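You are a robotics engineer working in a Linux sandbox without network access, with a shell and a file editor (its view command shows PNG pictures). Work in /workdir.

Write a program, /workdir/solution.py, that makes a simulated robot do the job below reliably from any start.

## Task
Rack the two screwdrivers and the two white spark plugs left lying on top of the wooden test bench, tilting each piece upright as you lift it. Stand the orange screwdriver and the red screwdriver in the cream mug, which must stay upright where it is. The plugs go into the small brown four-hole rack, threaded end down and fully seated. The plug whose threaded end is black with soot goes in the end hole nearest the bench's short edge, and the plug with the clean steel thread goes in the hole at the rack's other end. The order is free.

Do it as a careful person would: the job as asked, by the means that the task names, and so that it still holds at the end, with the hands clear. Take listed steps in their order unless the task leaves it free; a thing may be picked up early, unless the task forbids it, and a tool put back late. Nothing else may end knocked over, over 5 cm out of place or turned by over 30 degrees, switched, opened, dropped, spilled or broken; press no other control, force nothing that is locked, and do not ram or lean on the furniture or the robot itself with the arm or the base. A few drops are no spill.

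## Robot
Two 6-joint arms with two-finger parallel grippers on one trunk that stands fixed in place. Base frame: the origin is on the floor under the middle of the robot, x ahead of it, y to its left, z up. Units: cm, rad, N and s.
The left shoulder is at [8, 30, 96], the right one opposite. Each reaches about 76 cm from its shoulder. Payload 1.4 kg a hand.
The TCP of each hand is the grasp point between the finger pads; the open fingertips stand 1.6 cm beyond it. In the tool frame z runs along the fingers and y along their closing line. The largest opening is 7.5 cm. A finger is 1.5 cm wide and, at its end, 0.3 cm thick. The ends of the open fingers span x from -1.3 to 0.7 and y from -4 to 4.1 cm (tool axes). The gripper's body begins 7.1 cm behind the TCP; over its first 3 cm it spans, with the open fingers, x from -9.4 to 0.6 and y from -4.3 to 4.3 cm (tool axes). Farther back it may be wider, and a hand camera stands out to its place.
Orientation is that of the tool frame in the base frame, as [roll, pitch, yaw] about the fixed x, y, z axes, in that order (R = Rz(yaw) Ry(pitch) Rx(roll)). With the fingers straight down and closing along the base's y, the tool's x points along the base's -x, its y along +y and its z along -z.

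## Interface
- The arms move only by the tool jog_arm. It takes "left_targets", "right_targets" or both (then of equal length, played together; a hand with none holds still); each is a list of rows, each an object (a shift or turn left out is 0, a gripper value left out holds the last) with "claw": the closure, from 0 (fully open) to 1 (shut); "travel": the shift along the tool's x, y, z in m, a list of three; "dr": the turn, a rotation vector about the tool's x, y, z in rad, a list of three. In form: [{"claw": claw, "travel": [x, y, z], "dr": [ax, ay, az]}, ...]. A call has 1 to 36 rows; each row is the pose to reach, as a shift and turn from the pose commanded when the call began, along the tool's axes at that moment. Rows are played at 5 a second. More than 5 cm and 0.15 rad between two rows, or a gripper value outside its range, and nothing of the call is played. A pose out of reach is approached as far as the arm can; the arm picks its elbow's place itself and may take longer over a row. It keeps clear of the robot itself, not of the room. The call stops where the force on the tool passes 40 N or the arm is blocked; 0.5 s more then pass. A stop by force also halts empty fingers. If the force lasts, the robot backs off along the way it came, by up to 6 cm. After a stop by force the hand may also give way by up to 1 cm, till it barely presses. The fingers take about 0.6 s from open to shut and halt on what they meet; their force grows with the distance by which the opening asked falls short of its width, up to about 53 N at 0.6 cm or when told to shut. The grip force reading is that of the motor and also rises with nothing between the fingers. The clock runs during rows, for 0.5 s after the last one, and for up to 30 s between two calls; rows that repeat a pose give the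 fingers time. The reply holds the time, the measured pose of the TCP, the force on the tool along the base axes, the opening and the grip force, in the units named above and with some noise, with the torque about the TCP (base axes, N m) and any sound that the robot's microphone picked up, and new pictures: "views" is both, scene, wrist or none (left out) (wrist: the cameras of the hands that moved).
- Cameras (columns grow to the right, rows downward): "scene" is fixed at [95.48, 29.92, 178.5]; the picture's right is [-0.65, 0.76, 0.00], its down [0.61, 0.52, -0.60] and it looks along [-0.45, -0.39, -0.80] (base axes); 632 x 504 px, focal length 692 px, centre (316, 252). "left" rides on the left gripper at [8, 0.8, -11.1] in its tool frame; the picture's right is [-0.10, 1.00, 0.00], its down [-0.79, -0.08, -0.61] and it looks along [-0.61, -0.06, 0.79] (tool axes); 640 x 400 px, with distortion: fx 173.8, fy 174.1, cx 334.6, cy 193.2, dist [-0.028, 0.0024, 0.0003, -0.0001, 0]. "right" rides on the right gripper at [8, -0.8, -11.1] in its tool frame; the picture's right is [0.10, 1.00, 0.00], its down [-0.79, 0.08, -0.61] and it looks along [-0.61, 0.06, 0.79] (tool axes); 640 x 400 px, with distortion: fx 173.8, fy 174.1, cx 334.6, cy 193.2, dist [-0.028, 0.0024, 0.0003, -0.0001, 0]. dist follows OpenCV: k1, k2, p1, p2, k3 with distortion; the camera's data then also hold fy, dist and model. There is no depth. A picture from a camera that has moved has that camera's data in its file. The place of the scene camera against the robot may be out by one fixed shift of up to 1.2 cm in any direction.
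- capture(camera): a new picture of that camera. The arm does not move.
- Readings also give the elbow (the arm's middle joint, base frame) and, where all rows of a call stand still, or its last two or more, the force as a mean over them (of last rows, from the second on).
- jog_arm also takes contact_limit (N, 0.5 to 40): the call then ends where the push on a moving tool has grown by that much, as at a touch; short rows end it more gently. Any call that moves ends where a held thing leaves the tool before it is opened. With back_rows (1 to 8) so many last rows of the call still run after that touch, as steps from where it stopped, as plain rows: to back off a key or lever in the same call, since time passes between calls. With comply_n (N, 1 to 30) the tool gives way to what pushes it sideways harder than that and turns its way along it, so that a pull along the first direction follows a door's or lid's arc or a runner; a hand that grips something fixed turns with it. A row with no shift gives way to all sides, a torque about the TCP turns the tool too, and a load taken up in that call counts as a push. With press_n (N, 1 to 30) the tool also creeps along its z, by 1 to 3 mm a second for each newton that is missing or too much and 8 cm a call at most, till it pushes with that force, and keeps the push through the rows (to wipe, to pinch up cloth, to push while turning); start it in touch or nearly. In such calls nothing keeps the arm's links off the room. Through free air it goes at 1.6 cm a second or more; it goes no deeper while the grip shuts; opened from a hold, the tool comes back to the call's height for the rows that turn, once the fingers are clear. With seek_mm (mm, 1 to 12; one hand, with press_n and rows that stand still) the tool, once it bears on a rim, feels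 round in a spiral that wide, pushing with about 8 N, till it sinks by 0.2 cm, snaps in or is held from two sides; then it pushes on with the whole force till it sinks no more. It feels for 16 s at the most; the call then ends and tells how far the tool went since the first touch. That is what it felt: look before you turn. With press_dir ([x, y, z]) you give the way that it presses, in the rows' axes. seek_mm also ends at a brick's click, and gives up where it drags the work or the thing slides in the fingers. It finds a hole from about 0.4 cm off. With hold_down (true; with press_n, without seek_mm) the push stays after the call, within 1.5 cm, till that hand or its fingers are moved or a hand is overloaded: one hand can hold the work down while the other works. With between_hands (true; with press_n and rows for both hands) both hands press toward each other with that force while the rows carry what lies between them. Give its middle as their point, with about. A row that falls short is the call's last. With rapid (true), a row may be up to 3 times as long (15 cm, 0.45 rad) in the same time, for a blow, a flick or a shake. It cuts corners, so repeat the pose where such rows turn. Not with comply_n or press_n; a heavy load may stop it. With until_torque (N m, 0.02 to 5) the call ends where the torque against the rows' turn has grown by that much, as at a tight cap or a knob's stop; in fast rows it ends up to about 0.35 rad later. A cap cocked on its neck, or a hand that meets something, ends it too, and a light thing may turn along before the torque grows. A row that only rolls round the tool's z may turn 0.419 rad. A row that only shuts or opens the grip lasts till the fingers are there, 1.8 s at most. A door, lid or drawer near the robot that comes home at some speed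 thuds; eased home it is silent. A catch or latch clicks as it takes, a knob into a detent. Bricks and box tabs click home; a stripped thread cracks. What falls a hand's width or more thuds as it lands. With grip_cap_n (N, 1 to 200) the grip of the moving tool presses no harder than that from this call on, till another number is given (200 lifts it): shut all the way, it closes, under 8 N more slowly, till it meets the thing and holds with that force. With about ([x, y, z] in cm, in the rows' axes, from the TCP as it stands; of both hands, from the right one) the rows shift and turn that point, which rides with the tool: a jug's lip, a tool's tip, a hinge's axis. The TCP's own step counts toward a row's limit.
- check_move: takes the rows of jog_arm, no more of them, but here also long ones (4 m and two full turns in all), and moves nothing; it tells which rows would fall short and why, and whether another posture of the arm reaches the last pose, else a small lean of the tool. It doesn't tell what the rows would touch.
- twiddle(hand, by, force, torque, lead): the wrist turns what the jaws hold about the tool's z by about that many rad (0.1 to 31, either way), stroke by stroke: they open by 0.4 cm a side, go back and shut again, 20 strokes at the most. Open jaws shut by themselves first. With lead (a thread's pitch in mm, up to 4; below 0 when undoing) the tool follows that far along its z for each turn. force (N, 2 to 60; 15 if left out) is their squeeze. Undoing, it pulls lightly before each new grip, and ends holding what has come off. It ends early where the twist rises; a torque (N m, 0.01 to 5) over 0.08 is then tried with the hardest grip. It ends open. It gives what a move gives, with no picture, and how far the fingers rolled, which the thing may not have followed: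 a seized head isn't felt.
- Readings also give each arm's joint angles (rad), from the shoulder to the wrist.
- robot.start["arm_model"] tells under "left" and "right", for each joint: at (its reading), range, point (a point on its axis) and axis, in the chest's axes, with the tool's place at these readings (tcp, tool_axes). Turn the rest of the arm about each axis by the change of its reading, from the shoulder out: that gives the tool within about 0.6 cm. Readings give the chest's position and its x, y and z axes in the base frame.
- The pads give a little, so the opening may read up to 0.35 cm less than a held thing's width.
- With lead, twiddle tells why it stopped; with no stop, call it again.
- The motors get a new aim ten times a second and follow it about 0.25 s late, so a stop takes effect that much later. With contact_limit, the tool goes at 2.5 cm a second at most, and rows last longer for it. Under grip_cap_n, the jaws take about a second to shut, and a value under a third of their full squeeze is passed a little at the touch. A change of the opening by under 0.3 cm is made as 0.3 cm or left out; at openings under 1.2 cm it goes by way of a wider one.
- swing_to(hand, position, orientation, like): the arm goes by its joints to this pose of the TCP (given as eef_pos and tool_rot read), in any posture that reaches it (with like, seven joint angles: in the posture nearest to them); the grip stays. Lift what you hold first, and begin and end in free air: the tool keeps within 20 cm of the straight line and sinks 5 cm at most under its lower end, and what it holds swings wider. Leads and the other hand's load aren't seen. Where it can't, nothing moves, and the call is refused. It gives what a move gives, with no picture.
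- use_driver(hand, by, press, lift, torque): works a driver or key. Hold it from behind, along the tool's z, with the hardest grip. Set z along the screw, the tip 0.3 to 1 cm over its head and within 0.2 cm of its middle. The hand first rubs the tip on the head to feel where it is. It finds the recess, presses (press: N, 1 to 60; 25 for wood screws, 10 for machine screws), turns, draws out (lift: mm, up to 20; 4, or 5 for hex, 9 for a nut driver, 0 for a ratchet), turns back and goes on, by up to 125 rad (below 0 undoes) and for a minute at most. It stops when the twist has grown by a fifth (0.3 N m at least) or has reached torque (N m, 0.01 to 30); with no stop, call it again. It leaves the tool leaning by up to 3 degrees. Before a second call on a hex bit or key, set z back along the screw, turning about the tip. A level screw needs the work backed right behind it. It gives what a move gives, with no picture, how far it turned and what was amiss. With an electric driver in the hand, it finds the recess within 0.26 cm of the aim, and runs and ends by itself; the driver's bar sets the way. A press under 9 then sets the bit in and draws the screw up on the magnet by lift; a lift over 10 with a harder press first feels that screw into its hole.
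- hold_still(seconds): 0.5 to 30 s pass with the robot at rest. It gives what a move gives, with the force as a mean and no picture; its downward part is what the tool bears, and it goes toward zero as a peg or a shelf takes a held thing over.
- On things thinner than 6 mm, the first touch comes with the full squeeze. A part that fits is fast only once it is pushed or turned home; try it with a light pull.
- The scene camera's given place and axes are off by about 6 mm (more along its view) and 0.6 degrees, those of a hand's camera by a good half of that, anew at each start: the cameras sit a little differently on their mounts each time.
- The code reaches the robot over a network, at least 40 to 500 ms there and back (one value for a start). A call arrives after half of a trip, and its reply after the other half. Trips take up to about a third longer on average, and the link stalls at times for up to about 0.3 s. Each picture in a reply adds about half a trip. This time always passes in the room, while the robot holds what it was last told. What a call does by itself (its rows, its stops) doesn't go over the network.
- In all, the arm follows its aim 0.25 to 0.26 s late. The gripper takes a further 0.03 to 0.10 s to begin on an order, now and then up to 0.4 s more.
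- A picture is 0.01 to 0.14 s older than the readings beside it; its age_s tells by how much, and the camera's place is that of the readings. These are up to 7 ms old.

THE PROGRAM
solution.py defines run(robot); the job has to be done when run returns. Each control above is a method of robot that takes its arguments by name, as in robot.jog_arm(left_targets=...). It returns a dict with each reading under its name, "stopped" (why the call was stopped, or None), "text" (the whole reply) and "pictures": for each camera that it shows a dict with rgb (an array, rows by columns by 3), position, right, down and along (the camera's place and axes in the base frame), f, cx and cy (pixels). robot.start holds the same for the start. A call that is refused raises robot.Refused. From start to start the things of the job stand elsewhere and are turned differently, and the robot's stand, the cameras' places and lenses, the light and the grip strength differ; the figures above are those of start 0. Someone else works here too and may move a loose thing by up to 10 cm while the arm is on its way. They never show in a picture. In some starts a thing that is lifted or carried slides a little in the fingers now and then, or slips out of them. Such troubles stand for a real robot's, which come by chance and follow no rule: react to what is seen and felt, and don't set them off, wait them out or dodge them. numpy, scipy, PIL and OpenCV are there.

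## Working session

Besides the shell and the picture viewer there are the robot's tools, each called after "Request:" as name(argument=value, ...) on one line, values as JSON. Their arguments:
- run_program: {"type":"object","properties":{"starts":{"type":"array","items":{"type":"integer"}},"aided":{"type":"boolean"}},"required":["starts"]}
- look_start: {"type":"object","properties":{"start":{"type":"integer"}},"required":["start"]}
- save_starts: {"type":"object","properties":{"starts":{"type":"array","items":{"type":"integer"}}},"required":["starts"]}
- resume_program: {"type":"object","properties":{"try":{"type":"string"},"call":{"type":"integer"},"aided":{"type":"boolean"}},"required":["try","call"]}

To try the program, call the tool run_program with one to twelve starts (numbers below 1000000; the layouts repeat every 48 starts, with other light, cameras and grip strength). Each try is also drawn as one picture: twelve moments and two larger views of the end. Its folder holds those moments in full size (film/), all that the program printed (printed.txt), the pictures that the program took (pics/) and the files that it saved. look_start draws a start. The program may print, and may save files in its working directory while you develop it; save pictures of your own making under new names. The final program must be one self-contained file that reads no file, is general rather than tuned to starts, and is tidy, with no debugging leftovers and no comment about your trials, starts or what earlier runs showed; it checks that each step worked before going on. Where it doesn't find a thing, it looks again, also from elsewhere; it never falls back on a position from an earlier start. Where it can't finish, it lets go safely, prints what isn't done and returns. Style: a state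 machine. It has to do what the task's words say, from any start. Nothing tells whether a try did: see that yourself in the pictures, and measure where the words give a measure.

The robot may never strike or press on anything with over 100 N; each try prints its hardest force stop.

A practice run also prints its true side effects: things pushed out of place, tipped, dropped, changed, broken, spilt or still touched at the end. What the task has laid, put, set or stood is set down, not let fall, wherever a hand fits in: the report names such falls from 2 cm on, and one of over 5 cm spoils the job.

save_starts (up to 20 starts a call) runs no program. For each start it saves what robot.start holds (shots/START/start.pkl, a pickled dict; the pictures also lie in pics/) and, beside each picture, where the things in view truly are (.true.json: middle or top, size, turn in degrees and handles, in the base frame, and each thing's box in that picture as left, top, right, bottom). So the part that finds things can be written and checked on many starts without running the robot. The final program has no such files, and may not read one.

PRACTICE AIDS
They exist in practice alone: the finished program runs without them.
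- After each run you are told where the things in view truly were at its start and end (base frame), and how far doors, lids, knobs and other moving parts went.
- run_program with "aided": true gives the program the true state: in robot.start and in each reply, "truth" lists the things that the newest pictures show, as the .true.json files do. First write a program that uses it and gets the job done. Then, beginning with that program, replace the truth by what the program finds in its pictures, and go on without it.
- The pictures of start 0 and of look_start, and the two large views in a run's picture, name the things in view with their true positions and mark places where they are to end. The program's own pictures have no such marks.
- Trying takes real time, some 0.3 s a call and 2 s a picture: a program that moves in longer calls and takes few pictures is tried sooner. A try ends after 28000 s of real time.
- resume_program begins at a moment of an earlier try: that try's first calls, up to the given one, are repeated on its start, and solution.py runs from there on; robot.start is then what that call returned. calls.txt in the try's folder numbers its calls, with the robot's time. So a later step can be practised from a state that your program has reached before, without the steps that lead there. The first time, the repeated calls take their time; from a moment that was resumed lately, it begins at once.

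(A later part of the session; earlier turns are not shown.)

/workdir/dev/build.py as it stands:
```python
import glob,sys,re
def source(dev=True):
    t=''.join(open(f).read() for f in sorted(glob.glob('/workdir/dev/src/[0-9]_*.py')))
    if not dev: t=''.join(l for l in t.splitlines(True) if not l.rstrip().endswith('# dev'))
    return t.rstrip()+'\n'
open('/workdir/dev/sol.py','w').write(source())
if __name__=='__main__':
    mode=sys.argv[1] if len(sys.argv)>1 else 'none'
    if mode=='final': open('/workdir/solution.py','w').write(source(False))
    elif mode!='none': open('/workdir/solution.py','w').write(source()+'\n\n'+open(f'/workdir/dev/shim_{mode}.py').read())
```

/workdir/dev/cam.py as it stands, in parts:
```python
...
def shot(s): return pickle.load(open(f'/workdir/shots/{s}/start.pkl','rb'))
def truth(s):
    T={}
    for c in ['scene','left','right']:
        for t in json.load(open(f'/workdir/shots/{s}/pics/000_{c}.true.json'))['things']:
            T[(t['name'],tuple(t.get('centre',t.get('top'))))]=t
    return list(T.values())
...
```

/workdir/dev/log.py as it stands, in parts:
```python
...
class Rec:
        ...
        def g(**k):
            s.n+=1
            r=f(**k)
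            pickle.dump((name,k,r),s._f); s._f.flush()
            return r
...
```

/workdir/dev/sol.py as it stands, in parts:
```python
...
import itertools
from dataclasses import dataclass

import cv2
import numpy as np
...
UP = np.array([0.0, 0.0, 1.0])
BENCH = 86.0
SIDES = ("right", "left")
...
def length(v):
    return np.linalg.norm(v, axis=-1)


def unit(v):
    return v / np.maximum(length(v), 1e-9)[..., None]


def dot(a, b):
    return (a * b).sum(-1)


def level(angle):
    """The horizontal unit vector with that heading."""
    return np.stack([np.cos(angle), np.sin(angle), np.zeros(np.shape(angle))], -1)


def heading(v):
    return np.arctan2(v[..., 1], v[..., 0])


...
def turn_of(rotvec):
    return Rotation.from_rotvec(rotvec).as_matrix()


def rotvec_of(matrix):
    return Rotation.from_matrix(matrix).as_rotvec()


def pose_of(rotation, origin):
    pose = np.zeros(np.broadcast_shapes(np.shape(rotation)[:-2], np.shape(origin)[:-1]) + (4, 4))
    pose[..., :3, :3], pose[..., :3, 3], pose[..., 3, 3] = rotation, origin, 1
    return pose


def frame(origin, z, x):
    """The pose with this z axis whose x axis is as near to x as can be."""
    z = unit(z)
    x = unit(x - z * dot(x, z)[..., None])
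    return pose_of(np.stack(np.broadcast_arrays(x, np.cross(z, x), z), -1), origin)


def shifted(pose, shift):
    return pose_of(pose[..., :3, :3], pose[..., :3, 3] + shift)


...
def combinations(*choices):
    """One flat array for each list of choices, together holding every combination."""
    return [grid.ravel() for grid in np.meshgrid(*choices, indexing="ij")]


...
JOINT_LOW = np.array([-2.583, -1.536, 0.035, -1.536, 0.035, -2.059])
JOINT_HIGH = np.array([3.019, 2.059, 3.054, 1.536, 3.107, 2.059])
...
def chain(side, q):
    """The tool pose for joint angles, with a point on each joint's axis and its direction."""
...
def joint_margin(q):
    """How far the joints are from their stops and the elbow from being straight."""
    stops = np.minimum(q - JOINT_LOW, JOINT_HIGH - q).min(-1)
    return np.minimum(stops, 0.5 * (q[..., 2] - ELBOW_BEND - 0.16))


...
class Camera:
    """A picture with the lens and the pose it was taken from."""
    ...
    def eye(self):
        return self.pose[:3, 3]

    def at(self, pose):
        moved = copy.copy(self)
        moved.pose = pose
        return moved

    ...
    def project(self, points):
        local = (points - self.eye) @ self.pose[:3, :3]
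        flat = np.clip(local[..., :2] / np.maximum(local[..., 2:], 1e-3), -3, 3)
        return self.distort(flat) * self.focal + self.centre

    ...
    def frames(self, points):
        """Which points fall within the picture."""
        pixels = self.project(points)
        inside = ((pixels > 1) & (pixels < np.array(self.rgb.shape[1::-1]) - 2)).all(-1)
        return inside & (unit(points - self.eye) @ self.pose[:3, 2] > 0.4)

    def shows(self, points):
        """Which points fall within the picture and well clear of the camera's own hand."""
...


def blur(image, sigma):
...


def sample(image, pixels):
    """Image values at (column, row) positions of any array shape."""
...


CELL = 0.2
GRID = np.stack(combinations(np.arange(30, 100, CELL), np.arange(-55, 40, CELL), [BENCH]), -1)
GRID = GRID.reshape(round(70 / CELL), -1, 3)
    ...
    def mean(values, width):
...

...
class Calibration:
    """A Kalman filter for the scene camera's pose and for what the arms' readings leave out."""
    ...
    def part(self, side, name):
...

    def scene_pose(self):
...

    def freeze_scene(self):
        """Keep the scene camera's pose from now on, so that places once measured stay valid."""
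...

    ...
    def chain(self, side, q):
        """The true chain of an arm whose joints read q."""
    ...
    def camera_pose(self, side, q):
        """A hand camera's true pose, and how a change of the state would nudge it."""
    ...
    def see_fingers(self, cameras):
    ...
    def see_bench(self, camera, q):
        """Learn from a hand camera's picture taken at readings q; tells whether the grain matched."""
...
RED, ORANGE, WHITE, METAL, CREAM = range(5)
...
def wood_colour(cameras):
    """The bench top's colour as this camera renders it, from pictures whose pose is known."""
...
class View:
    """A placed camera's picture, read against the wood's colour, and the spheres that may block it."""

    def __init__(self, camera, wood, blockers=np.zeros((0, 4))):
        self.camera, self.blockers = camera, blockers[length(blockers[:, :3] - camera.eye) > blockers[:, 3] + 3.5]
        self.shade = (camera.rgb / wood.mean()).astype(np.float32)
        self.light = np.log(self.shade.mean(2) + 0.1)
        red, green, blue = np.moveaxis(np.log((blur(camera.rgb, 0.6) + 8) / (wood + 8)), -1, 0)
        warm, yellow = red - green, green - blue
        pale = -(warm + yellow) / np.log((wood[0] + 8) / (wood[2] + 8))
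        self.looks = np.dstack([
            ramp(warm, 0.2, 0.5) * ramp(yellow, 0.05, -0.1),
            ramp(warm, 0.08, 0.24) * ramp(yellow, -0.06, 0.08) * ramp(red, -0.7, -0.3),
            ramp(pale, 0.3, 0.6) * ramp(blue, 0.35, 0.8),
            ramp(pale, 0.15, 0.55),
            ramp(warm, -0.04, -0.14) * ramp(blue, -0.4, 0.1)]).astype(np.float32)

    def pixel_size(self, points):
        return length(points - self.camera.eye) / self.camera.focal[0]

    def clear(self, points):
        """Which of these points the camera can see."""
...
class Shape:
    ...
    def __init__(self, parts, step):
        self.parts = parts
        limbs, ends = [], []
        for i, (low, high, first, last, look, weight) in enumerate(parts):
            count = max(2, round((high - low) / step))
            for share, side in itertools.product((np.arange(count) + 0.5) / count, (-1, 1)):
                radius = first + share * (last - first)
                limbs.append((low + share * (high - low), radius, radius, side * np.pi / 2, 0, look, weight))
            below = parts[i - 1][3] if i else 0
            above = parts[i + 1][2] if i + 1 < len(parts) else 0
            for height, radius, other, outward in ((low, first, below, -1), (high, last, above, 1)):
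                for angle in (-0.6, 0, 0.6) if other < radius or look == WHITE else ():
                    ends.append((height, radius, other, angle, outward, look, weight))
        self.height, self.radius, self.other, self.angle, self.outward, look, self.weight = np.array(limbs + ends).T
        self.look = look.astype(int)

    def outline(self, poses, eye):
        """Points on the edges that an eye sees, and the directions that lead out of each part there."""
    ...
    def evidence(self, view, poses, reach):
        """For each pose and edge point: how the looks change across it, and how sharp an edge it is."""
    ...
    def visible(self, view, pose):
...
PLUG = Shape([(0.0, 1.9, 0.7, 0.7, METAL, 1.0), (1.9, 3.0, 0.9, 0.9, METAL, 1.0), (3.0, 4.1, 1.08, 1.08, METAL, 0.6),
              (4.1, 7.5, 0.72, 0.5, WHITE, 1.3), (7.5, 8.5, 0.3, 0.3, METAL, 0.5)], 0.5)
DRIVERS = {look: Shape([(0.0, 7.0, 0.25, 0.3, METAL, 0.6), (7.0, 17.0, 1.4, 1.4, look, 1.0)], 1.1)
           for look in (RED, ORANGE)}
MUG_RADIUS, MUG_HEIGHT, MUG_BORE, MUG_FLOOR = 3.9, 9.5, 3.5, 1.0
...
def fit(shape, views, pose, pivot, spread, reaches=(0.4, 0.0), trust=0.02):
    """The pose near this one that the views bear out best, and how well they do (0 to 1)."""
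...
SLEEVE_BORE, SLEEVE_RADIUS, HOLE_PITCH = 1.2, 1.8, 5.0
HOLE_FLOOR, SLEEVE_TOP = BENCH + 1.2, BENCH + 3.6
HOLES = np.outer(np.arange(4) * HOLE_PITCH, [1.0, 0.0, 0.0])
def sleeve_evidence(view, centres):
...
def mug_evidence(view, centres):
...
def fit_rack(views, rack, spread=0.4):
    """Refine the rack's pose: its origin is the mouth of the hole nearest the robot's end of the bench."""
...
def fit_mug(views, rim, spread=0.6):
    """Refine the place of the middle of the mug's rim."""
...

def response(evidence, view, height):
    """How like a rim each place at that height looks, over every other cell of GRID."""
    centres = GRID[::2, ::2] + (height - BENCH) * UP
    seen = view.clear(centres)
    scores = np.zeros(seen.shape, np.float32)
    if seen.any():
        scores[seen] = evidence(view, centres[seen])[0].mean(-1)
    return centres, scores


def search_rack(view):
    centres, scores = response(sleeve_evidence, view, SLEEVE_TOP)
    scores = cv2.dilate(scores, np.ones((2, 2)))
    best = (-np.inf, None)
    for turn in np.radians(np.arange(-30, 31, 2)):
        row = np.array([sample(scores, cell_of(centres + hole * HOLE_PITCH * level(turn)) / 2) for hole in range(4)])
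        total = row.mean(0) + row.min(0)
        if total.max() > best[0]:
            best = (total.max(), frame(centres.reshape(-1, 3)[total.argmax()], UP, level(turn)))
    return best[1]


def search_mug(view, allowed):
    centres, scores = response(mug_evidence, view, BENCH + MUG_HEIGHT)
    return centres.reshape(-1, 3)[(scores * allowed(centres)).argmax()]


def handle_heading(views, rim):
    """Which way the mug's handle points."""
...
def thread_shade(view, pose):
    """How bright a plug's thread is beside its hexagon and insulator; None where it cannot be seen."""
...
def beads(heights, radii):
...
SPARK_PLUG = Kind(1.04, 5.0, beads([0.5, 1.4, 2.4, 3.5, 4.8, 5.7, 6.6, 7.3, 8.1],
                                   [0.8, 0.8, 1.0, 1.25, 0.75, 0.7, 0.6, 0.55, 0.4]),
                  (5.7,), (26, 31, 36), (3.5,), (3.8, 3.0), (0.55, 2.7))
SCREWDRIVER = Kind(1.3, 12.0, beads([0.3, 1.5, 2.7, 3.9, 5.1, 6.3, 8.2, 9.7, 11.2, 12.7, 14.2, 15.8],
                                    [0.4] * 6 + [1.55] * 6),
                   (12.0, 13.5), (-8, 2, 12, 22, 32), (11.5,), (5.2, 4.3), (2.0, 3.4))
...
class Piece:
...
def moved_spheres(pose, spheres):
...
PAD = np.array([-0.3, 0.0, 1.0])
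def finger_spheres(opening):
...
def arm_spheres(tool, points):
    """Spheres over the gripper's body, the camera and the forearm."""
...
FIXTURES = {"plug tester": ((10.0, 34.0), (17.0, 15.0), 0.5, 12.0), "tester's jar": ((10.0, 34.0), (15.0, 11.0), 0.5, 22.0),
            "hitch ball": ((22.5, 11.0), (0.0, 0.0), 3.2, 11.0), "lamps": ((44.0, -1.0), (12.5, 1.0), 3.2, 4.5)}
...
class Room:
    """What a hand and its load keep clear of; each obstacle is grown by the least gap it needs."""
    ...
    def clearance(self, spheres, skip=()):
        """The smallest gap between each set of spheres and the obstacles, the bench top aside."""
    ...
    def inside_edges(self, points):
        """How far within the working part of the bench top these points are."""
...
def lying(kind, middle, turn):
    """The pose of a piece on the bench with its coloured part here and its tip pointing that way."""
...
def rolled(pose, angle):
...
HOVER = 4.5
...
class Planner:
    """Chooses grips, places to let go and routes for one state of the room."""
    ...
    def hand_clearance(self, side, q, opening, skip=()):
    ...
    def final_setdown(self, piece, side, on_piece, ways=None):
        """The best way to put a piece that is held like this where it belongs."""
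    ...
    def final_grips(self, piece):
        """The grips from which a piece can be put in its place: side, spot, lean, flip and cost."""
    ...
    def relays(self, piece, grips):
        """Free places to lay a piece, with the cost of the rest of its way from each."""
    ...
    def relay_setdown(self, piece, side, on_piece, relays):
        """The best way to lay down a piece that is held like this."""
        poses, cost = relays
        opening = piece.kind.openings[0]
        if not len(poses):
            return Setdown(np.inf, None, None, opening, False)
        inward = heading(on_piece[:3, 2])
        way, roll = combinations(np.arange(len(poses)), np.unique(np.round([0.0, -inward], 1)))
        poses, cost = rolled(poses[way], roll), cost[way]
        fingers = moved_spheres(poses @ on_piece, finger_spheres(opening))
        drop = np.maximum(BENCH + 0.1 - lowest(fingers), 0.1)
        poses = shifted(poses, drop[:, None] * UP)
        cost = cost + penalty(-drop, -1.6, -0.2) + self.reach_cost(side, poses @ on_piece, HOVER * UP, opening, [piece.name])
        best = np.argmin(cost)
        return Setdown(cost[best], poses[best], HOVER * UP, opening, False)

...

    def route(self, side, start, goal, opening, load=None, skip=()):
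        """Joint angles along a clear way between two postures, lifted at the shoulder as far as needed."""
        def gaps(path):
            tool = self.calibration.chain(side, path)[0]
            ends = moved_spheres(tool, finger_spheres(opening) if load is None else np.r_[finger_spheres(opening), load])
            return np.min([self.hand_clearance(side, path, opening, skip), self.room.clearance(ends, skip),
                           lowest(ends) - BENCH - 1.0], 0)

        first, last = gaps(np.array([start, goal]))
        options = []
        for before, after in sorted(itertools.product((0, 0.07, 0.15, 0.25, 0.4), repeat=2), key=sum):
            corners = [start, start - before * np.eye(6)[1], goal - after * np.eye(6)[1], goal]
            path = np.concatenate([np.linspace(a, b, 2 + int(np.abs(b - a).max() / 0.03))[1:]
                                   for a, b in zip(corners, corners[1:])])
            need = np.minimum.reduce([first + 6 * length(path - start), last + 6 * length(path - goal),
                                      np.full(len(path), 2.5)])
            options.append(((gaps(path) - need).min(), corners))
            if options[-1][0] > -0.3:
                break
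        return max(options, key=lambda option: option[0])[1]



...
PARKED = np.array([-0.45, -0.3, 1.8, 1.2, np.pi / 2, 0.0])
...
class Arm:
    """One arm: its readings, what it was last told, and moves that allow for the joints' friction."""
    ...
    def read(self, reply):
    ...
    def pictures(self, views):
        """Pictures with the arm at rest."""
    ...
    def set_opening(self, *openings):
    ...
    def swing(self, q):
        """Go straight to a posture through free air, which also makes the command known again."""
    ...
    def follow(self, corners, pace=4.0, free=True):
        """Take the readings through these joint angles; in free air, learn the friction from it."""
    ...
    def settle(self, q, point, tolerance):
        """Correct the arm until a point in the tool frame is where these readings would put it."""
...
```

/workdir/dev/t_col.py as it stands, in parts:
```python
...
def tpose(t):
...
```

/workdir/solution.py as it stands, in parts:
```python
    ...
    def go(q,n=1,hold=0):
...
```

```bash
cd /workdir/dev; git init -q . 2>/dev/null; git add -A src *.py >/dev/null 2>&1; git commit -qm "parts 1-5" 2>&1 | tail -1
python - <<'E'
def sub(p,a,b):
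    p='/workdir/dev/src/'+p; t=open(p).read(); assert t.count(a)==1,(p,a,t.count(a)); open(p,'w').write(t.replace(a,b))
sub('3_find.py','''    def __init__(self, camera, wood, blockers=np.zeros((0, 4))):
        self.camera, self.blockers = camera, blockers[length(blockers[:, :3] - camera.eye) > blockers[:, 3] + 3.5]
''','''    def __init__(self, camera, wood):
        self.camera, self.blockers = camera, np.zeros((0, 4))
''')
sub('3_find.py','''    def pixel_size(self, points):''','''    def behind(self, spheres):
        """This view with more in the way; what lies right at the camera is the camera itself."""
        view = copy.copy(self)
        view.blockers = np.r_[self.blockers, spheres[length(spheres[:, :3] - self.camera.eye) > spheres[:, 3] + 3.5]]
        return view

    def pixel_size(self, points):''')
sub('3_find.py','''def response(evidence, view, height):
    """How like a rim each place at that height looks, over every other cell of GRID."""
    centres = GRID[::2, ::2] + (height - BENCH) * UP
    seen = view.clear(centres)
    scores = np.zeros(seen.shape, np.float32)
    if seen.any():
        scores[seen] = evidence(view, centres[seen])[0].mean(-1)
    return centres, scores


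def search_rack(view):
    centres, scores = response(sleeve_evidence, view, SLEEVE_TOP)
    scores = cv2.dilate(scores, np.ones((2, 2)))
''','''def search_rack(view):
    centres = GRID[::2, ::2] + (SLEEVE_TOP - BENCH) * UP
    seen = view.camera.shows(centres)
    scores = np.zeros(seen.shape, np.float32)
    scores[seen] = sleeve_evidence(view, centres[seen])[0].mean(-1)
    scores = cv2.dilate(scores, np.ones((2, 2)))
''')
sub('3_find.py','''def search_mug(view, allowed):
    centres, scores = response(mug_evidence, view, BENCH + MUG_HEIGHT)
    return centres.reshape(-1, 3)[(scores * allowed(centres)).argmax()]
''','''def search_mug(view, centres):
    """The one of these places that looks most like the middle of the mug's rim."""
    return centres[(mug_evidence(view, centres)[0].mean(-1) * view.camera.frames(centres)).argmax()]


def colour_spots(view, look, height, size):
    """The places at that height where the view shows most of a colour, in a patch of about that size."""
    places = GRID[::2, ::2] + (height - BENCH) * UP
    strength = blur(sample(view.looks[..., look], view.camera.project(places)) * view.camera.frames(places),
                    size / (2 * CELL))
    peaks = (strength == cv2.dilate(strength, np.ones((5, 5)))) & (strength > 0.06)
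    spots = places[peaks][np.argsort(-strength[peaks])]
    return spots[view.clear(spots)]
''')
sub('3_find.py','''        self.parts = parts
''','''        self.parts, self.colour = parts, max(parts, key=lambda part: part[5])[4]
''')
sub('4_plan.py','''        inward = heading(on_piece[:3, 2])
        way, roll = combinations(np.arange(len(poses)), np.unique(np.round([0.0, -inward], 1)))
        poses, cost = rolled(poses[way], roll), cost[way]
''','''        way, roll = combinations(np.arange(len(poses)), np.radians([0, -20, 20]))
        poses, cost = rolled(poses[way], roll - heading(on_piece[:3, 2])), cost[way] + 5 * np.abs(roll)
''')
sub('4_plan.py','''    def route(self''','''    def way_out(self, side, q, opening):
        """Joint angles along a short straight move that takes the open hand off what it let go."""
        tool = self.calibration.chain(side, q)[0]
        options = []
        for rising in (0.0, 0.3, 0.6, 1.0, 2.0):
            way = unit(rising * UP - tool[:3, 2])
            path = self.calibration.joints(side, shifted(tool, np.outer([1.5, 3.0, 4.5, 6.0], way)))
            room = np.minimum(self.hand_clearance(side, path, opening), 2).mean()
            options.append((room + 40 * min(joint_margin(path).min() - 0.03, 0) - 0.5 * abs(rising - 0.3), path))
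        path = max(options, key=lambda option: option[0])[1]
        return np.clip(path, JOINT_LOW + 0.03, JOINT_HIGH - 0.03)

    def route(self''')
E
cat > src/6_bench.py <<'E'

# ----------------------------------------------------------------------------------------------
# Keeping track of the bench
# ----------------------------------------------------------------------------------------------

PIECE_SEEN, RACK_SEEN, MUG_SEEN = 0.22, 0.4, 0.2
SOOT_SHADE = -0.68


def is_lying(pose):
    return pose[2, 2] < 0.7


def apart(piece, one, other):
    """How far the ends of a piece are apart in two poses."""
    ends = piece.kind.body[[0, -1], :3]
    return length(carry(one, ends) - carry(other, ends)).max()


class Bench:
    """What the pictures have told of the rack, the mug and the pieces."""

    def __init__(self):
        self.rack = self.rim = self.held = None
        self.handle = 0.0
        self.pieces = [Piece("orange screwdriver", SCREWDRIVER, DRIVERS[ORANGE]),
                       Piece("red screwdriver", SCREWDRIVER, DRIVERS[RED]),
                       Piece("clean plug", SPARK_PLUG, PLUG, hole=3), Piece("sooty plug", SPARK_PLUG, PLUG, hole=0)]

    def room(self):
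        return Room(self.rack, self.rim, self.handle,
                    [piece for piece in self.pieces if piece.pose is not None and piece is not self.held])

    def hiding(self, views, *looked_for):
        """The views with everything in the way that stands on the bench or is held, but for these."""
        cover = {"hitch ball": beads([2.5, 5.0, 8.0], [2.2, 2.2, 2.9]) + np.r_[
            carry(self.rack, np.array([(*FIXTURES["hitch ball"][0], BENCH - SLEEVE_TOP)]))[0], 0],
            "rack": np.insert(carry(self.rack, HOLES) - 1.2 * UP, 3, 1.6, axis=1)}
        if self.rim is not None:
            cover["mug"] = beads([-3.0, -6.0], [4.0, 4.0]) + np.r_[self.rim, 0]
        for piece in self.pieces:
            if piece.pose is not None and (piece.placed or piece is self.held):
                cover[piece.name] = piece.spheres(piece.pose)
        spheres = np.concatenate([spheres for name, spheres in cover.items() if name not in looked_for])
        return [view.behind(spheres) for view in views]

    def update(self, views):
        self.follow_rack(views)
        if self.rack is not None:
            self.follow_mug(views)
            for shape in (DRIVERS[ORANGE], DRIVERS[RED], PLUG):
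                pieces = [piece for piece in self.pieces if piece.shape is shape and piece is not self.held]
                if pieces:
                    self.follow_pieces(self.hiding(views, *[piece.name for piece in pieces]), pieces)

    def follow_rack(self, views):
        if self.rack is None:
            fits = [fit_rack(views, search_rack(view)) for view in views[:3]]
        else:
            fits = [fit_rack(self.hiding(views, "rack"), self.rack, 0.25)]
        rack, quality = max(fits, key=lambda found: found[1])
        note("rack", rack[:3, 3], quality)  # dev
        if quality > RACK_SEEN:
            self.rack = rack

    def follow_mug(self, views):
        views = self.hiding(views, "mug")
        centres = GRID[::3, ::3].reshape(-1, 3) + MUG_HEIGHT * UP
        if self.rim is not None:
            centres = centres[length(centres - self.rim) < 13]
        empty = Room(self.rack, None, 0.0, [])
        foot = np.insert(centres - (MUG_HEIGHT - 1) * UP, 3, 2.5, axis=1)
        centres = centres[(empty.clearance(foot[:, None]) > 0) & (empty.inside_edges(centres) > 0)]
        fits = [fit_mug(views, search_mug(view, centres)) for view in views[:3]]
        if self.rim is not None:
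            rim, quality = fit_mug(views, self.rim, 0.3)
            fits.append((rim, quality + 0.1))
        rim, quality = max(fits, key=lambda found: found[1])
        note("mug", rim, [quality for _, quality in fits])  # dev
        if quality > MUG_SEEN:
            if self.rim is None or length(rim - self.rim) > 1.5:
                self.handle = handle_heading(views, rim)
            self.rim = rim

    def lying_poses(self, piece, view):
        """Poses in which a piece might lie, going by where the view shows its colour."""
        kind, empty = piece.kind, Room(self.rack, self.rim, self.handle, [])
        spots = colour_spots(view, piece.shape.colour, BENCH + kind.rest, kind.middle / 8)
        free = empty.clearance(np.insert(spots, 3, 0.0, axis=1)[:, None], ["rack"]) > -1.0
        spots = spots[free & (empty.inside_edges(spots) > -2)][:8]
        spot, turn, along = combinations(np.arange(len(spots)), np.radians(np.arange(0, 360, 10)),
                                         np.array([-0.15, 0.0, 0.15]) * kind.middle)
        return lying(kind, spots[spot] + along[:, None] * level(turn), turn)

    def standing_poses(self, piece):
        """Poses in which a piece might stand in the rack or lean in the mug."""
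        if piece.hole is not None:
            return frame(carry(self.rack, HOLES) * [1, 1, 0] + HOLE_FLOOR * UP, UP, level(0.0))
        if self.rim is None:
            return np.zeros((0, 4, 4))
        place, back, aside = combinations(np.radians(np.arange(0, 360, 15)), [0.0, 1.5, 2.8], [-1.5, 0.0, 1.5])
        tip = (self.rim - (MUG_HEIGHT - MUG_FLOOR) * UP - back[:, None] * level(place)
               + aside[:, None] * level(place + np.pi / 2))
        return frame(tip, self.rim + 2.0 * level(place) - tip, level(place))

    @staticmethod
    def refine(piece, views, pose, slack=1.0):
        """Fit a piece that lies or stands; heights are only trusted to two or more views."""
        deep = len(views) > 1
        if is_lying(pose):
            spread = (0.0, 0.7, 0.7, 0.07, 0.0)
        elif piece.hole is None:
            spread = (0.5, 0.5, 0.3 * deep, 0.1, 0.1)
        else:
            spread = (0.25, 0.25, 0.3 * deep, 0.08, 0.08)
        return fit(piece.shape, views, pose, piece.kind.middle, slack * np.array(spread))

    def follow_pieces(self, views, pieces):
        """Find the pieces of one shape anew; one that no view can see is left where it was."""
        sample_piece, shape = pieces[0], pieces[0].shape
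        fits = []
        for piece in pieces:
            if piece.pose is not None:
                pose, quality = self.refine(piece, views, piece.pose, 0.6)
                fits.append((pose, quality + 0.08 * (quality > PIECE_SEEN)))
        for view in views:
            poses = np.r_[self.lying_poses(sample_piece, view), self.standing_poses(sample_piece)]
            for pose in search(shape, view, poses, len(pieces) + 1):
                if all(quality < PIECE_SEEN or apart(sample_piece, pose, known) > 1.5 for known, quality in fits):
                    fits.append(self.refine(sample_piece, views, pose))
        found = []
        for pose, quality in sorted(fits, key=lambda found: -found[1]):
            middle = carry(pose, sample_piece.kind.middle * UP[None])
            others = [sample_piece.spheres(other)[:, :3] for other in found]
            if quality > PIECE_SEEN and all(length(body - middle).min() > 1.5 for body in others):
                found.append(pose)
        note(shape.colour, [(np.round(pose[:3, 3], 1).tolist(), round(quality, 2)) for pose, quality in fits if quality > 0.15])  # dev
        self.assign(views, pieces, found[:len(pieces)])

    def assign(self, views, pieces, found):
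        """Tell which piece is which, by the soot on the plugs' threads and by where each was."""
        shades = [self.shade(views, pose) if pieces[0].hole is not None else None for pose in found]
        note("shades", shades) if pieces[0].hole is not None else 0  # dev

        def doubt(piece, index):
            if index >= len(found):
                return 0.0
            moved = 15.0 if piece.pose is None else min(apart(piece, piece.pose, found[index]), 15.0)
            sootiness = 0.0 if shades[index] is None else SOOT_SHADE - shades[index]
            return moved / 40 + (sootiness if piece.hole else -sootiness)

        order = min(itertools.permutations(range(len(pieces))), key=lambda order: sum(map(doubt, pieces, order)))
        for piece, index in zip(pieces, order):
            if index < len(found):
                piece.pose = found[index]
            elif piece.pose is not None and any(self.in_plain_sight(piece, view) for view in views):
                piece.pose = None
            piece.placed = piece.pose is not None and self.is_home(piece)

    @staticmethod
    def in_plain_sight(piece, view):
        near = view.pixel_size(piece.pose[:3, 3]) < 0.2
        return near and piece.shape.visible(view, piece.pose).sum() > 0.6 * piece.shape.weight.sum()

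    @staticmethod
    def shade(views, pose):
        """A plug's thread shade in the view that shows it largest, or None."""
        shades = [thread_shade(view, pose) for view in sorted(views, key=lambda view: view.pixel_size(pose[:3, 3]))]
        return next((shade for shade in shades if shade is not None), None)

    def is_home(self, piece):
        tip = piece.pose[:3, 3]
        if is_lying(piece.pose):
            return False
        if piece.hole is None:
            return length((tip - self.rim)[:2]) < MUG_RADIUS and tip[2] < BENCH + MUG_FLOOR + 2.0
        seat = carry(self.rack, HOLES)[piece.hole]
        return length((tip - seat)[:2]) < SLEEVE_BORE and tip[2] < HOLE_FLOOR + 0.4
E
cat > src/7_job.py <<'E'

# ----------------------------------------------------------------------------------------------
# The state machine
# ----------------------------------------------------------------------------------------------

class State(Enum):
    SURVEY = "survey"
    LOOK = "look"
    SEARCH = "search"
    CHOOSE = "choose"
    APPROACH = "approach"
    GRIP = "grip"
    CARRY = "carry"
    ALIGN = "align"
    LOWER = "lower"
    RELEASE = "release"
    RECOVER = "recover"
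    FINISH = "finish"


# Postures high above the bench from which a hand camera overlooks it.
TOUR = np.array([[0.05, 0.1, 1.3, 1.35, 1.57, 0.0], [0.1, 0.45, 0.85, 1.35, 1.57, 1.5], [0.0, 0.45, 0.85, 1.35, 1.57, -1.5],
                 [0.1, 0.3, 1.3, 0.6, 1.57, 0.0], [0.0, 0.3, 1.1, 1.2, 1.2, 0.5], [0.05, 0.1, 1.3, 1.35, 1.57, 0.0]])
SWIVEL, SHOULDER_UP = np.eye(6)[0], -np.eye(6)[1]
TOURS = {"right": TOUR + 0.35 * SWIVEL, "left": TOUR + 0.55 * SWIVEL}
MOST_STEPS, MOST_TRIES, MOST_SEARCHES = 300, 8, 3


def held_pose(tool, pose):
    """A piece's pose in the tool frame once the fingers have centred it."""
    inside = np.linalg.inv(tool) @ pose
    return frame(inside[:3, 3] * [1, 0, 1], inside[:3, 2] * [1, 0, 1], UP)


class Job:
    """Each state is a method that acts, checks the outcome and returns the next state."""

    def __init__(self, robot):
        self.robot, self.bench = robot, Bench()
        self.arms = {side: Arm(robot, side) for side in SIDES}
        self.arm = self.arms["right"]
        self.calibration, self.wood = None, {}
        self.piece = self.grasp = self.hold = self.setdown = None
        self.searches = self.misses = 0

    def run(self):
        state = State.SURVEY
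        for _ in range(MOST_STEPS):
            if state is State.FINISH:
                break
            note("STATE", state.value, self.piece and self.piece.name, self.arm.side)  # dev
            try:
                state = getattr(self, state.value)()
            except (Stopped, self.robot.Refused) as trouble:
                print(f"{state.value} was interrupted: {trouble}")
                state = State.RECOVER
        self.finish()

    # Helpers

    def planner(self):
        return Planner(self.calibration, self.bench.room(), self.bench.rim)

    def tool(self):
        return self.calibration.chain(self.arm.side, self.arm.q)[0]

    def joints(self, tool):
        return self.calibration.joints(self.arm.side, tool)

    def holding(self):
        least, most = self.piece.kind.widths
        return least < self.arm.width < most

    def view(self, camera, readings):
        """A picture, placed and with both arms in the way, given their readings at the time."""
        pose = (self.calibration.scene_pose() if camera.name == "scene"
                else self.calibration.camera_pose(camera.name, readings[camera.name])[0])
        view = View(camera.at(pose), self.wood[camera.name])
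        for side, q in readings.items():
            tool, points, _ = self.calibration.chain(side, q)
            view = view.behind(np.r_[arm_spheres(tool, points), moved_spheres(tool, finger_spheres(self.arms[side].width))])
        return view

    def readings(self):
        return {side: arm.q for side, arm in self.arms.items()}

    def observe(self):
        """Look with the scene camera and the working hand's, and bring everything up to date."""
        cameras = sorted(self.arm.pictures("both"), key=lambda camera: camera.name != "scene")
        for camera in cameras[1:]:
            matched = self.calibration.see_bench(camera, self.arm.q)
            note("bench", matched, self.calibration.map.last, np.degrees(self.calibration.innovation[:3]), self.calibration.innovation[3:])  # dev
        views = [self.view(camera, self.readings()) for camera in cameras]
        if self.bench.held:
            self.follow_held(views)
        self.bench.update(views)
        snapshot(self, views)  # dev

    def follow_held(self, views):
        piece, tool = self.piece, self.tool()
        views = self.bench.hiding(views, piece.name)
        spot = dot(PAD - self.hold[:3, 3], self.hold[:3, 2])
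        pose, quality = fit(piece.shape, views, tool @ self.hold, spot, (0.3, 0.08, 0.4, 0.015, 0.08), (0.7, 0.35, 0.0))
        note("held", quality, (np.linalg.inv(self.hold) @ np.linalg.inv(tool) @ pose)[:3, 3], np.degrees(rotvec_of((np.linalg.inv(self.hold) @ np.linalg.inv(tool) @ pose)[:3, :3])))  # dev
        if quality > PIECE_SEEN:
            self.hold = np.linalg.inv(tool) @ pose
        piece.pose = tool @ self.hold

    def travel(self, goal):
        """Move the working arm to a posture by a clear route."""
        load = self.piece.spheres(self.hold) if self.bench.held else None
        opening = self.arm.width if self.bench.held else self.arm.opening
        self.arm.follow(self.planner().route(self.arm.side, self.arm.q, goal, opening, load)[1:])

    def glide(self, tool, pace, free=True):
        """Move the working hand straight to a pose nearby; returns the readings that it should give."""
        start = self.tool()
        count = int(np.ceil(length(tool[:3, 3] - start[:3, 3]) / 2.5))
        shares = np.linspace(0, 1, count + 1)[1:, None]
        path = self.joints(pose_of(turn_of(shares * rotvec_of(tool[:3, :3] @ start[:3, :3].T)) @ start[:3, :3],
                                   start[:3, 3] + shares * (tool[:3, 3] - start[:3, 3])))
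        self.arm.follow(path, pace, free)
        return path[-1]

    def park(self):
        if length(self.arm.q - PARKED) > 0.1:
            self.travel(PARKED)
            self.arm.swing(PARKED)

    def withdraw(self):
        """Open the hand and take it straight off whatever is between its fingers."""
        self.arm.set_opening(max(self.arm.opening, self.piece.kind.openings[0]))
        self.bench.held = None
        self.arm.follow(self.planner().way_out(self.arm.side, self.arm.q, self.arm.opening), 1.5)

    # States

    def survey(self):
        """Clear the scene camera's view, calibrate both arms and find everything."""
        start = self.robot.start
        rows = [{"travel": [0.01 * step, 0.0, -0.03 * step]} for step in range(1, 5)]
        self.robot.jog_arm(left_targets=rows, right_targets=rows)
        mounts = {}
        for side, arm in self.arms.items():
            arm.swing(PARKED)
            tool = pose_of(Rotation.from_euler("xyz", start[side + "_tool_rot"]).as_matrix(), np.array(start[side + "_eef_pos"]))
            mounts[side] = np.linalg.inv(tool) @ Camera(side, start["pictures"][side]).pose
        shots = [(self.arm.pictures("scene")[0], self.readings())]
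        self.calibration = Calibration(shots[0][0], mounts)
        for side, arm in self.arms.items():
            taken = []
            for posture in TOURS[side][:-1]:
                arm.follow([posture])
                taken.append((arm.pictures("wrist")[0], self.readings()))
            arm.follow([TOURS[side][-1], PARKED])
            self.calibration.see_fingers([camera for camera, _ in taken])
            for camera, readings in taken:
                matched = self.calibration.see_bench(camera, readings[side])
                note("bench", matched, self.calibration.map.last, np.degrees(self.calibration.innovation[:3]), self.calibration.innovation[3:])  # dev
            self.wood[side] = wood_colour([camera.at(self.calibration.camera_pose(side, readings[side])[0])
                                           for camera, readings in taken])
            shots += taken
        self.calibration.freeze_scene()
        self.wood["scene"] = wood_colour([shots[0][0]])
        views = [self.view(*shot) for shot in shots[:1] + shots[2:4] + shots[7:9]]
        self.bench.update(views)
        snapshot(self, views)  # dev
        return State.LOOK

    def look(self):
        """With the hands out of the way, see where everything is and what is done."""
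        self.park()
        views = [self.view(self.arm.pictures("scene")[0], self.readings())]
        self.bench.update(views)
        snapshot(self, views)  # dev
        if all(piece.placed for piece in self.bench.pieces):
            return State.FINISH
        missing = self.bench.rim is None or any(piece.pose is None for piece in self.bench.pieces)
        return State.SEARCH if missing and self.searches < MOST_SEARCHES else State.CHOOSE

    def search(self):
        """Look for what is missing with a hand camera, from several places."""
        self.arm = self.arms[SIDES[self.searches % 2]]
        self.searches += 1
        for posture in TOURS[self.arm.side][:-1]:
            self.travel(posture)
            self.observe()
            if self.bench.rim is not None and all(piece.pose is not None for piece in self.bench.pieces):
                break
        return State.LOOK

    def choose(self):
        """Pick the next piece: screwdrivers first and the near plug last, unless that is awkward."""
        planner, options = self.planner(), []
        for piece, delay in zip(self.bench.pieces, (0, 0, 15, 30)):
            wanted = piece.pose is not None and not piece.placed and piece.tries < MOST_TRIES
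            if wanted and (piece.hole is not None or self.bench.rim is not None) and all(
                    cost > delay for cost, _, _ in options):
                grasp = planner.grasp(piece)
                if grasp:
                    options.append((grasp.cost + delay, piece, grasp))
        if not options:
            return State.FINISH
        _, self.piece, self.grasp = min(options, key=lambda option: option[0])
        note("grasp", self.piece.name, self.grasp.side, self.grasp.cost, self.grasp.on_piece[:3, 2], self.grasp.on_piece[:3, 3], self.grasp.opening)  # dev
        self.piece.tries += 1
        if self.grasp.side != self.arm.side:
            self.park()
            self.arm = self.arms[self.grasp.side]
        return State.APPROACH

    def hover(self):
        pose = self.piece.pose
        return shifted(pose @ self.grasp.on_piece, -HOVER * pose[:3, :3] @ self.grasp.inward)

    def approach(self):
        """Bring the open hand over the piece, looking twice in case it has been moved."""
        planned = self.piece.pose
        self.arm.set_opening(self.grasp.opening)
        for height in (0.1, 0.0):
            goal = self.joints(self.hover()) + height * SHOULDER_UP
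            self.travel(goal) if height else self.arm.follow([goal], 2.0)
            self.observe()
            if self.piece.pose is None:
                return State.LOOK
            if self.piece.placed or apart(self.piece, planned, self.piece.pose) > 1.0:
                return State.CHOOSE
        return State.GRIP

    def grip(self):
        """Come down on the piece, shut the fingers and lift it."""
        piece, hover = self.piece, self.hover()
        if length(hover[:3, 3] - self.tool()[:3, 3]) > 0.3:
            self.glide(hover, 1.5)
        tool = piece.pose @ self.grasp.on_piece
        self.arm.settle(self.glide(tool, 1.0), PAD, 0.18)
        self.arm.set_opening(0.0)
        note("width", self.arm.width)  # dev
        if self.holding():
            self.bench.held, self.hold = piece, held_pose(self.tool(), piece.pose)
            self.glide(hover, 1.5)
        if not self.holding():
            print(f"missed the {piece.name}")
            return State.RECOVER
        self.misses = 0
        return State.CARRY

    def above_setdown(self):
        return shifted(self.setdown.pose, self.setdown.back) @ np.linalg.inv(self.hold)

    def carry(self):
        """Take the piece to above its place, or to where it can be gripped anew."""
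        piece, side, planner = self.piece, self.arm.side, self.planner()
        on_piece = np.linalg.inv(self.hold)
        self.setdown = planner.final_setdown(piece, side, on_piece)
        if self.setdown.cost > 25 or self.misses > 2:
            relay = planner.relay_setdown(piece, side, on_piece, planner.relays(piece, planner.final_grips(piece)))
            if np.isfinite(relay.cost):
                self.setdown = relay
        note("setdown", self.setdown.final, self.setdown.cost, self.setdown.pose[:3, 3], self.setdown.pose[:3, 2])  # dev
        if not np.isfinite(self.setdown.cost):
            return State.FINISH
        self.travel(self.joints(self.above_setdown()) + 0.05 * SHOULDER_UP)
        return State.ALIGN

    def target(self):
        """The point that the place of letting go is tied to."""
        if not self.setdown.final:
            return np.zeros(3)
        return self.bench.rim if self.piece.hole is None else carry(self.bench.rack, HOLES)[self.piece.hole]

    def align(self):
        """Bring the piece's tip right over its place, by sight."""
        piece, planned = self.piece, self.hold
        tolerance = 0.15 if self.setdown.final and piece.hole is not None else 0.5
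        for _ in range(5):
            before = self.target()
            self.observe()
            if not self.holding():
                print(f"the {piece.name} has slipped out")
                return State.RECOVER
            shift = self.target() - before
            if apart(piece, planned, self.hold) > 1.5 or length(shift) > 1.0:
                return State.CARRY
            self.setdown.pose = shifted(self.setdown.pose, shift)
            off = piece.pose[:3, 3] - self.setdown.pose[:3, 3] - self.setdown.back
            note("off", off)  # dev
            if length(off[:2]) < tolerance and abs(off[2]) < 0.6:
                break
            self.arm.settle(self.glide(self.above_setdown(), 1.5), self.hold[:3, 3], tolerance)
        return State.LOWER

    def lower(self):
        """Lower the piece into its place, and check that it got all the way down."""
        piece, tool = self.piece, self.setdown.pose @ np.linalg.inv(self.hold)
        self.glide(tool, 0.7, free=False)
        self.observe()
        if not self.holding():
            return State.RECOVER
        short = piece.pose[2, 3] - self.setdown.pose[2, 3]
        note("short", piece.pose[:3, 3] - self.setdown.pose[:3, 3])  # dev
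        if short < (0.3 if self.setdown.final and piece.hole is not None else 0.7):
            return State.RELEASE
        print(f"the {piece.name} stopped {short:.1f} cm short")
        self.misses += 1
        self.glide(self.above_setdown(), 1.5)
        return State.ALIGN if self.misses < 3 else State.CARRY

    def release(self):
        """Let go, back off and see how the piece has come to rest."""
        piece = self.piece
        self.arm.set_opening(*np.linspace(self.arm.width + 0.3, self.setdown.opening, 4))
        if self.setdown.final:
            piece.placed = True
        else:
            middle = carry(piece.pose, piece.kind.middle * UP[None])[0]
            piece.pose = lying(piece.kind, middle, heading(-piece.pose[:3, 2]))
        self.withdraw()
        self.observe()
        return State.LOOK

    def recover(self):
        """After a miss, a slip or a stop: go on with the piece if it is still held, or start afresh."""
        if self.bench.held and self.holding():
            self.misses += 1
            self.arm.follow([self.arm.q + 0.05 * SHOULDER_UP], 1.5)
            return State.CARRY
        if self.piece:
            self.withdraw()
        return State.LOOK

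    def finish(self):
        undone = [piece.name for piece in self.bench.pieces if not piece.placed]
        print("Not done: " + ", ".join(undone) if undone else "All four pieces are in place.")


def run(robot):
    Job(robot).run()
E
python - <<'E'
p='/workdir/dev/src/1_geometry.py'; t=open(p).read()
t=t.replace("from dataclasses import dataclass\n","from dataclasses import dataclass\nfrom enum import Enum\n"); open(p,'w').write(t)
E
cat > shim_dev.py <<'E'
import sys as _sys, time as _time, traceback as _tb
_sys.path.insert(0, '/workdir/dev')
from log import Rec as _Rec
np.set_printoptions(suppress=True, linewidth=220, precision=2, legacy='1.25')
_S = {'n': 0, 'rec': None, 'f': None, 't0': _time.process_time()}
def _fmt(a):
    if isinstance(a, (float, np.floating)): return '%.2f' % a
    if isinstance(a, (list, tuple)): return '[' + ' '.join(_fmt(x) for x in a) + ']'
    return str(a)
def note(*a):
    if _S['f'] is None: _S['f'] = open('notes.txt', 'w')
    _S['f'].write('%d ' % (_S['rec'].n if _S['rec'] else 0) + ' '.join(_fmt(x) for x in a) + '\n'); _S['f'].flush()
def snapshot(job, views):
    b = job.bench; ims = []
    for v in views[:2]:
        im = np.ascontiguousarray(np.clip(v.camera.rgb, 0, 255).astype(np.uint8)[..., ::-1]); k = 2
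        im = cv2.resize(im, None, fx=k, fy=k, interpolation=cv2.INTER_CUBIC)
        def dots(P, col):
            for p in v.camera.project(P[v.camera.frames(P)]): cv2.circle(im, tuple(np.round(p * k + 0.5).astype(int)), 1, col, -1)
        ring = level(np.linspace(0, 6.283, 16))
        if b.rack is not None:
            for h in carry(b.rack, HOLES): dots(h + SLEEVE_BORE * ring, (255, 255, 0))
        if b.rim is not None:
            dots(b.rim + MUG_RADIUS * ring, (255, 0, 0)); dots(b.rim + np.outer([5, 6, 7], level(b.handle)) - 2 * UP, (255, 0, 0))
        for p in b.pieces:
            if p.pose is not None: dots(p.shape.outline(p.pose[None], v.camera.eye)[0][0], (255, 0, 255) if p.hole == 0 else (0, 255, 0))
        ims.append(im)
    n = _S['rec'].n
    import os; os.makedirs('snap', exist_ok=True)
    for v, im in zip(views, ims): cv2.imwrite('snap/%03d_%s.jpg' % (n, v.camera.name), im, [cv2.IMWRITE_JPEG_QUALITY, 85])
    _S['rec'].note('state', {'rack': b.rack, 'rim': b.rim, 'handle': b.handle, 'held': b.held and b.held.name, 'hold': job.hold,
        'pieces': [(p.name, p.pose, p.placed) for p in b.pieces], 'wood': job.wood,
        'views': [(v.camera.name, v.camera.pose, v.blockers) for v in views]})
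    note('cpu', _time.process_time() - _S['t0'], [(p.name[:3], None if p.pose is None else np.round(p.pose[:3, 3], 1), p.placed) for p in b.pieces])
def run(robot):
    _S['rec'] = _Rec(robot)
    try: Job(_S['rec']).run()
    except Exception: print(_tb.format_exc()[-900:])
E
python build.py dev; python -c "import sol"; cat > t_bench.py <<'E'
import build,time,sys
from sol import *
import sol
sol.note=lambda *a: LOG.append(a)
from cam import truth,shot
from t_col import tpose
np.set_printoptions(suppress=True,linewidth=200,precision=2,legacy='1.25')
for s in map(int,sys.argv[1:]):
    LOG=[]
    st=shot(s); c=Camera('scene',st['pictures']['scene']); v=View(c,wood_colour([c]))
    for side in SIDES:
        tool,pts,_=chain(side,np.delete(st[side+'_joint angles'],2)); v=v.behind(np.r_[arm_spheres(tool,pts),moved_spheres(tool,finger_spheres(7.5))])
    b=Bench(); t=time.time(); b.update([v]); t1=time.time(); b.update([v]); t2=time.time()
    T=truth(s); g=lambda n:[tpose(t) for t in T if t['name']==n]
    e=[None if p.pose is None else round(min(apart(p,p.pose,x) for x in g(n)),1) for p,n in zip(b.pieces,['short screwdriver']*2+['spare spark plug','fouled spark plug'])]
    print(s,e,'mug',round(length(b.rim[:2]-g('mug')[0][:2,3]),1),'%.1f %.1fs'%(t1-t,t2-t1),[[q for _,q in a[1]] for a in LOG[:6] if a[0] in(0,1,2)])
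E
python t_bench.py $(seq 0 35)
```

```text
bash: line 61: git: command not found
0 [1.6, 1.5, 1.5, 1.4] mug 1.5 1.8 0.7s [[0.69, 0.63], [0.6, 0.49], [0.61, 0.54, 0.33]]
1 [1.1, 1.1, 1.1, 1.3] mug 0.7 1.9 0.7s [[0.74, 0.63], [0.57, 0.71], [0.62, 0.54, 0.32]]
2 [1.4, 1.6, 1.5, 1.5] mug 31.9 1.7 0.5s [[0.67, 0.51], [0.47, 0.6], [0.56, 0.32, 0.57]]
3 [0.7, 0.4, 0.5, 0.6] mug 0.3 1.7 0.7s [[0.64, 0.53], [0.48, 0.54], [0.59, 0.51, 0.28]]
4 [2.1, 2.2, 2.2, 2.2] mug 2.0 1.9 0.6s [[0.67, 0.47], [0.62, 0.45], [0.49, 0.56, 0.38]]
5 [1.2, 1.7, 1.2, 1.3] mug 1.2 2.0 0.9s [[0.66, 0.64], [0.7, 0.51], [0.67, 0.64, 0.33]]
6 [0.9, 0.7, 0.7, 0.7] mug 0.6 1.8 0.7s [[0.72, 0.58], [0.86, 0.59], [0.57, 0.58, 0.28]]
7 [2.0, 2.1, 1.7, 1.6] mug 1.6 1.8 0.6s [[0.7, 0.62], [0.67, 0.52], [0.58, 0.47, 0.35]]
8 [1.2, 1.1, 1.3, 1.4] mug 1.1 1.6 0.7s [[0.65, 0.52], [0.77, 0.54], [0.65, 0.53, 0.35]]
9 [0.3, 0.2, 0.5, 0.4] mug 0.5 1.7 0.7s [[0.67, 0.61], [0.74, 0.65], [0.6, 0.68, 0.4]]
10 [0.7, 0.7, 0.6, 0.9] mug 0.3 1.9 0.9s [[0.69, 0.53], [0.68, 0.49], [0.56, 0.46, 0.29]]
11 [2.6, 2.8, 2.7, 2.6] mug 2.6 1.9 0.8s [[0.72, 0.64], [0.8, 0.55], [0.51, 0.42, 0.33]]
12 [0.6, 0.2, 0.5, 0.6] mug 0.2 1.8 0.7s [[0.62, 0.53], [0.56, 0.67], [0.54, 0.57, 0.33]]
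13 [0.9, 1.0, 0.9, 1.1] mug 0.7 1.4 0.6s [[0.86, 0.63], [0.65, 0.86], [0.73, 0.66, 0.26]]
14 [1.0, 1.1, 1.3, 1.2] mug 1.0 1.7 0.5s [[0.55, 0.76], [0.67, 0.68], [0.72, 0.65, 0.38]]
15 [1.6, 1.3, 1.8, 1.8] mug 1.6 1.8 0.9s [[0.67, 0.62], [0.69, 0.58], [0.63, 0.66, 0.28]]
16 [1.9, 1.9, 1.7, 1.8] mug 1.5 2.0 0.6s [[0.78, 0.59], [0.75, 0.56], [0.62, 0.62, 0.26]]
17 [3.0, 1.6, 1.6, 1.6] mug 1.6 2.4 0.9s [[0.24, 0.24], [0.31, 0.29], [0.42, 0.42, 0.3]]
18 [1.2, 0.8, 0.9, 0.9] mug 0.7 1.4 0.5s [[0.75, 0.55], [0.76, 0.62], [0.58, 0.53, 0.27]]
19 [1.8, 2.1, 1.7, 1.6] mug 1.8 1.8 0.7s [[0.47, 0.55], [0.71, 0.48], [0.43, 0.51, 0.32]]
20 [2.1, 2.5, 1.8, 1.6] mug 2.2 2.1 0.9s [[0.81, 0.6], [0.58, 0.42], [0.52, 0.46, 0.34]]
21 [0.8, 1.7, 1.1, 0.9] mug 1.1 2.0 0.7s [[0.78, 0.56], [0.5, 0.44], [0.45, 0.56, 0.3]]
22 [1.0, 1.4, 1.0, 0.8] mug 1.2 2.3 0.9s [[0.51, 0.34], [0.43, 0.43], [0.4, 0.35, 0.43]]
23 [2.3, 2.3, 2.2, 2.3] mug 2.3 2.1 0.6s [[0.79, 0.59], [0.45, 0.68], [0.56, 0.55, 0.4]]
24 [3.3, 3.7, 2.7, 2.9] mug 2.3 1.7 0.7s [[0.73, 0.6], [0.58, 0.79], [0.57, 0.53, 0.28]]
25 [21.0, 1.1, 1.0, 1.1] mug 0.8 1.9 0.7s [[0.55, 0.54], [0.81, 0.59], [0.62, 0.62, 0.27]]
26 [1.6, 1.3, 1.3, 1.3] mug 1.7 2.0 0.7s [[0.73, 0.67], [0.85, 0.61], [0.61, 0.64, 0.39]]
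27 [2.5, 3.0, 2.2, 2.2] mug 2.2 1.8 0.7s [[0.87, 0.63], [0.54, 0.79], [0.61, 0.31, 0.52]]
28 [0.9, 23.0, 1.5, 1.0] mug 0.9 1.9 0.7s [[0.89, 0.63], [0.52, 0.67], [0.51, 0.56, 0.37]]
29 [1.0, 1.1, 0.8, 0.6] mug 1.2 2.0 0.7s [[0.78, 0.61], [0.65, 0.55], [0.63, 0.53, 0.29]]
30 [0.6, 0.6, 0.6, 0.7] mug 0.5 1.8 0.7s [[0.6, 0.73], [0.75, 0.66], [0.55, 0.6, 0.21]]
31 [18.1, 3.5, 2.8, 3.0] mug 2.4 2.4 0.5s [[0.37, 0.39], [0.47, 0.64], [0.54, 0.54, 0.4]]
32 [1.8, 1.7, 1.7, 2.0] mug 1.2 1.7 0.6s [[0.72, 0.6], [0.55, 0.76], [0.58, 0.59, 0.39]]
33 [1.5, 1.7, 1.4, 1.4] mug 1.3 1.5 0.6s [[0.71, 0.63], [0.88, 0.58], [0.66, 0.58, 0.35]]
34 [0.6, 0.8, 1.1, 0.9] mug 0.9 1.8 0.7s [[0.71, 0.58], [0.53, 0.76], [0.58, 0.6, 0.34]]
35 [2.3, 2.4, 2.2, 2.3] mug 4.4 1.9 0.6s [[0.63, 0.52], [0.68, 0.55], [0.63, 0.62, 0.31]]
```

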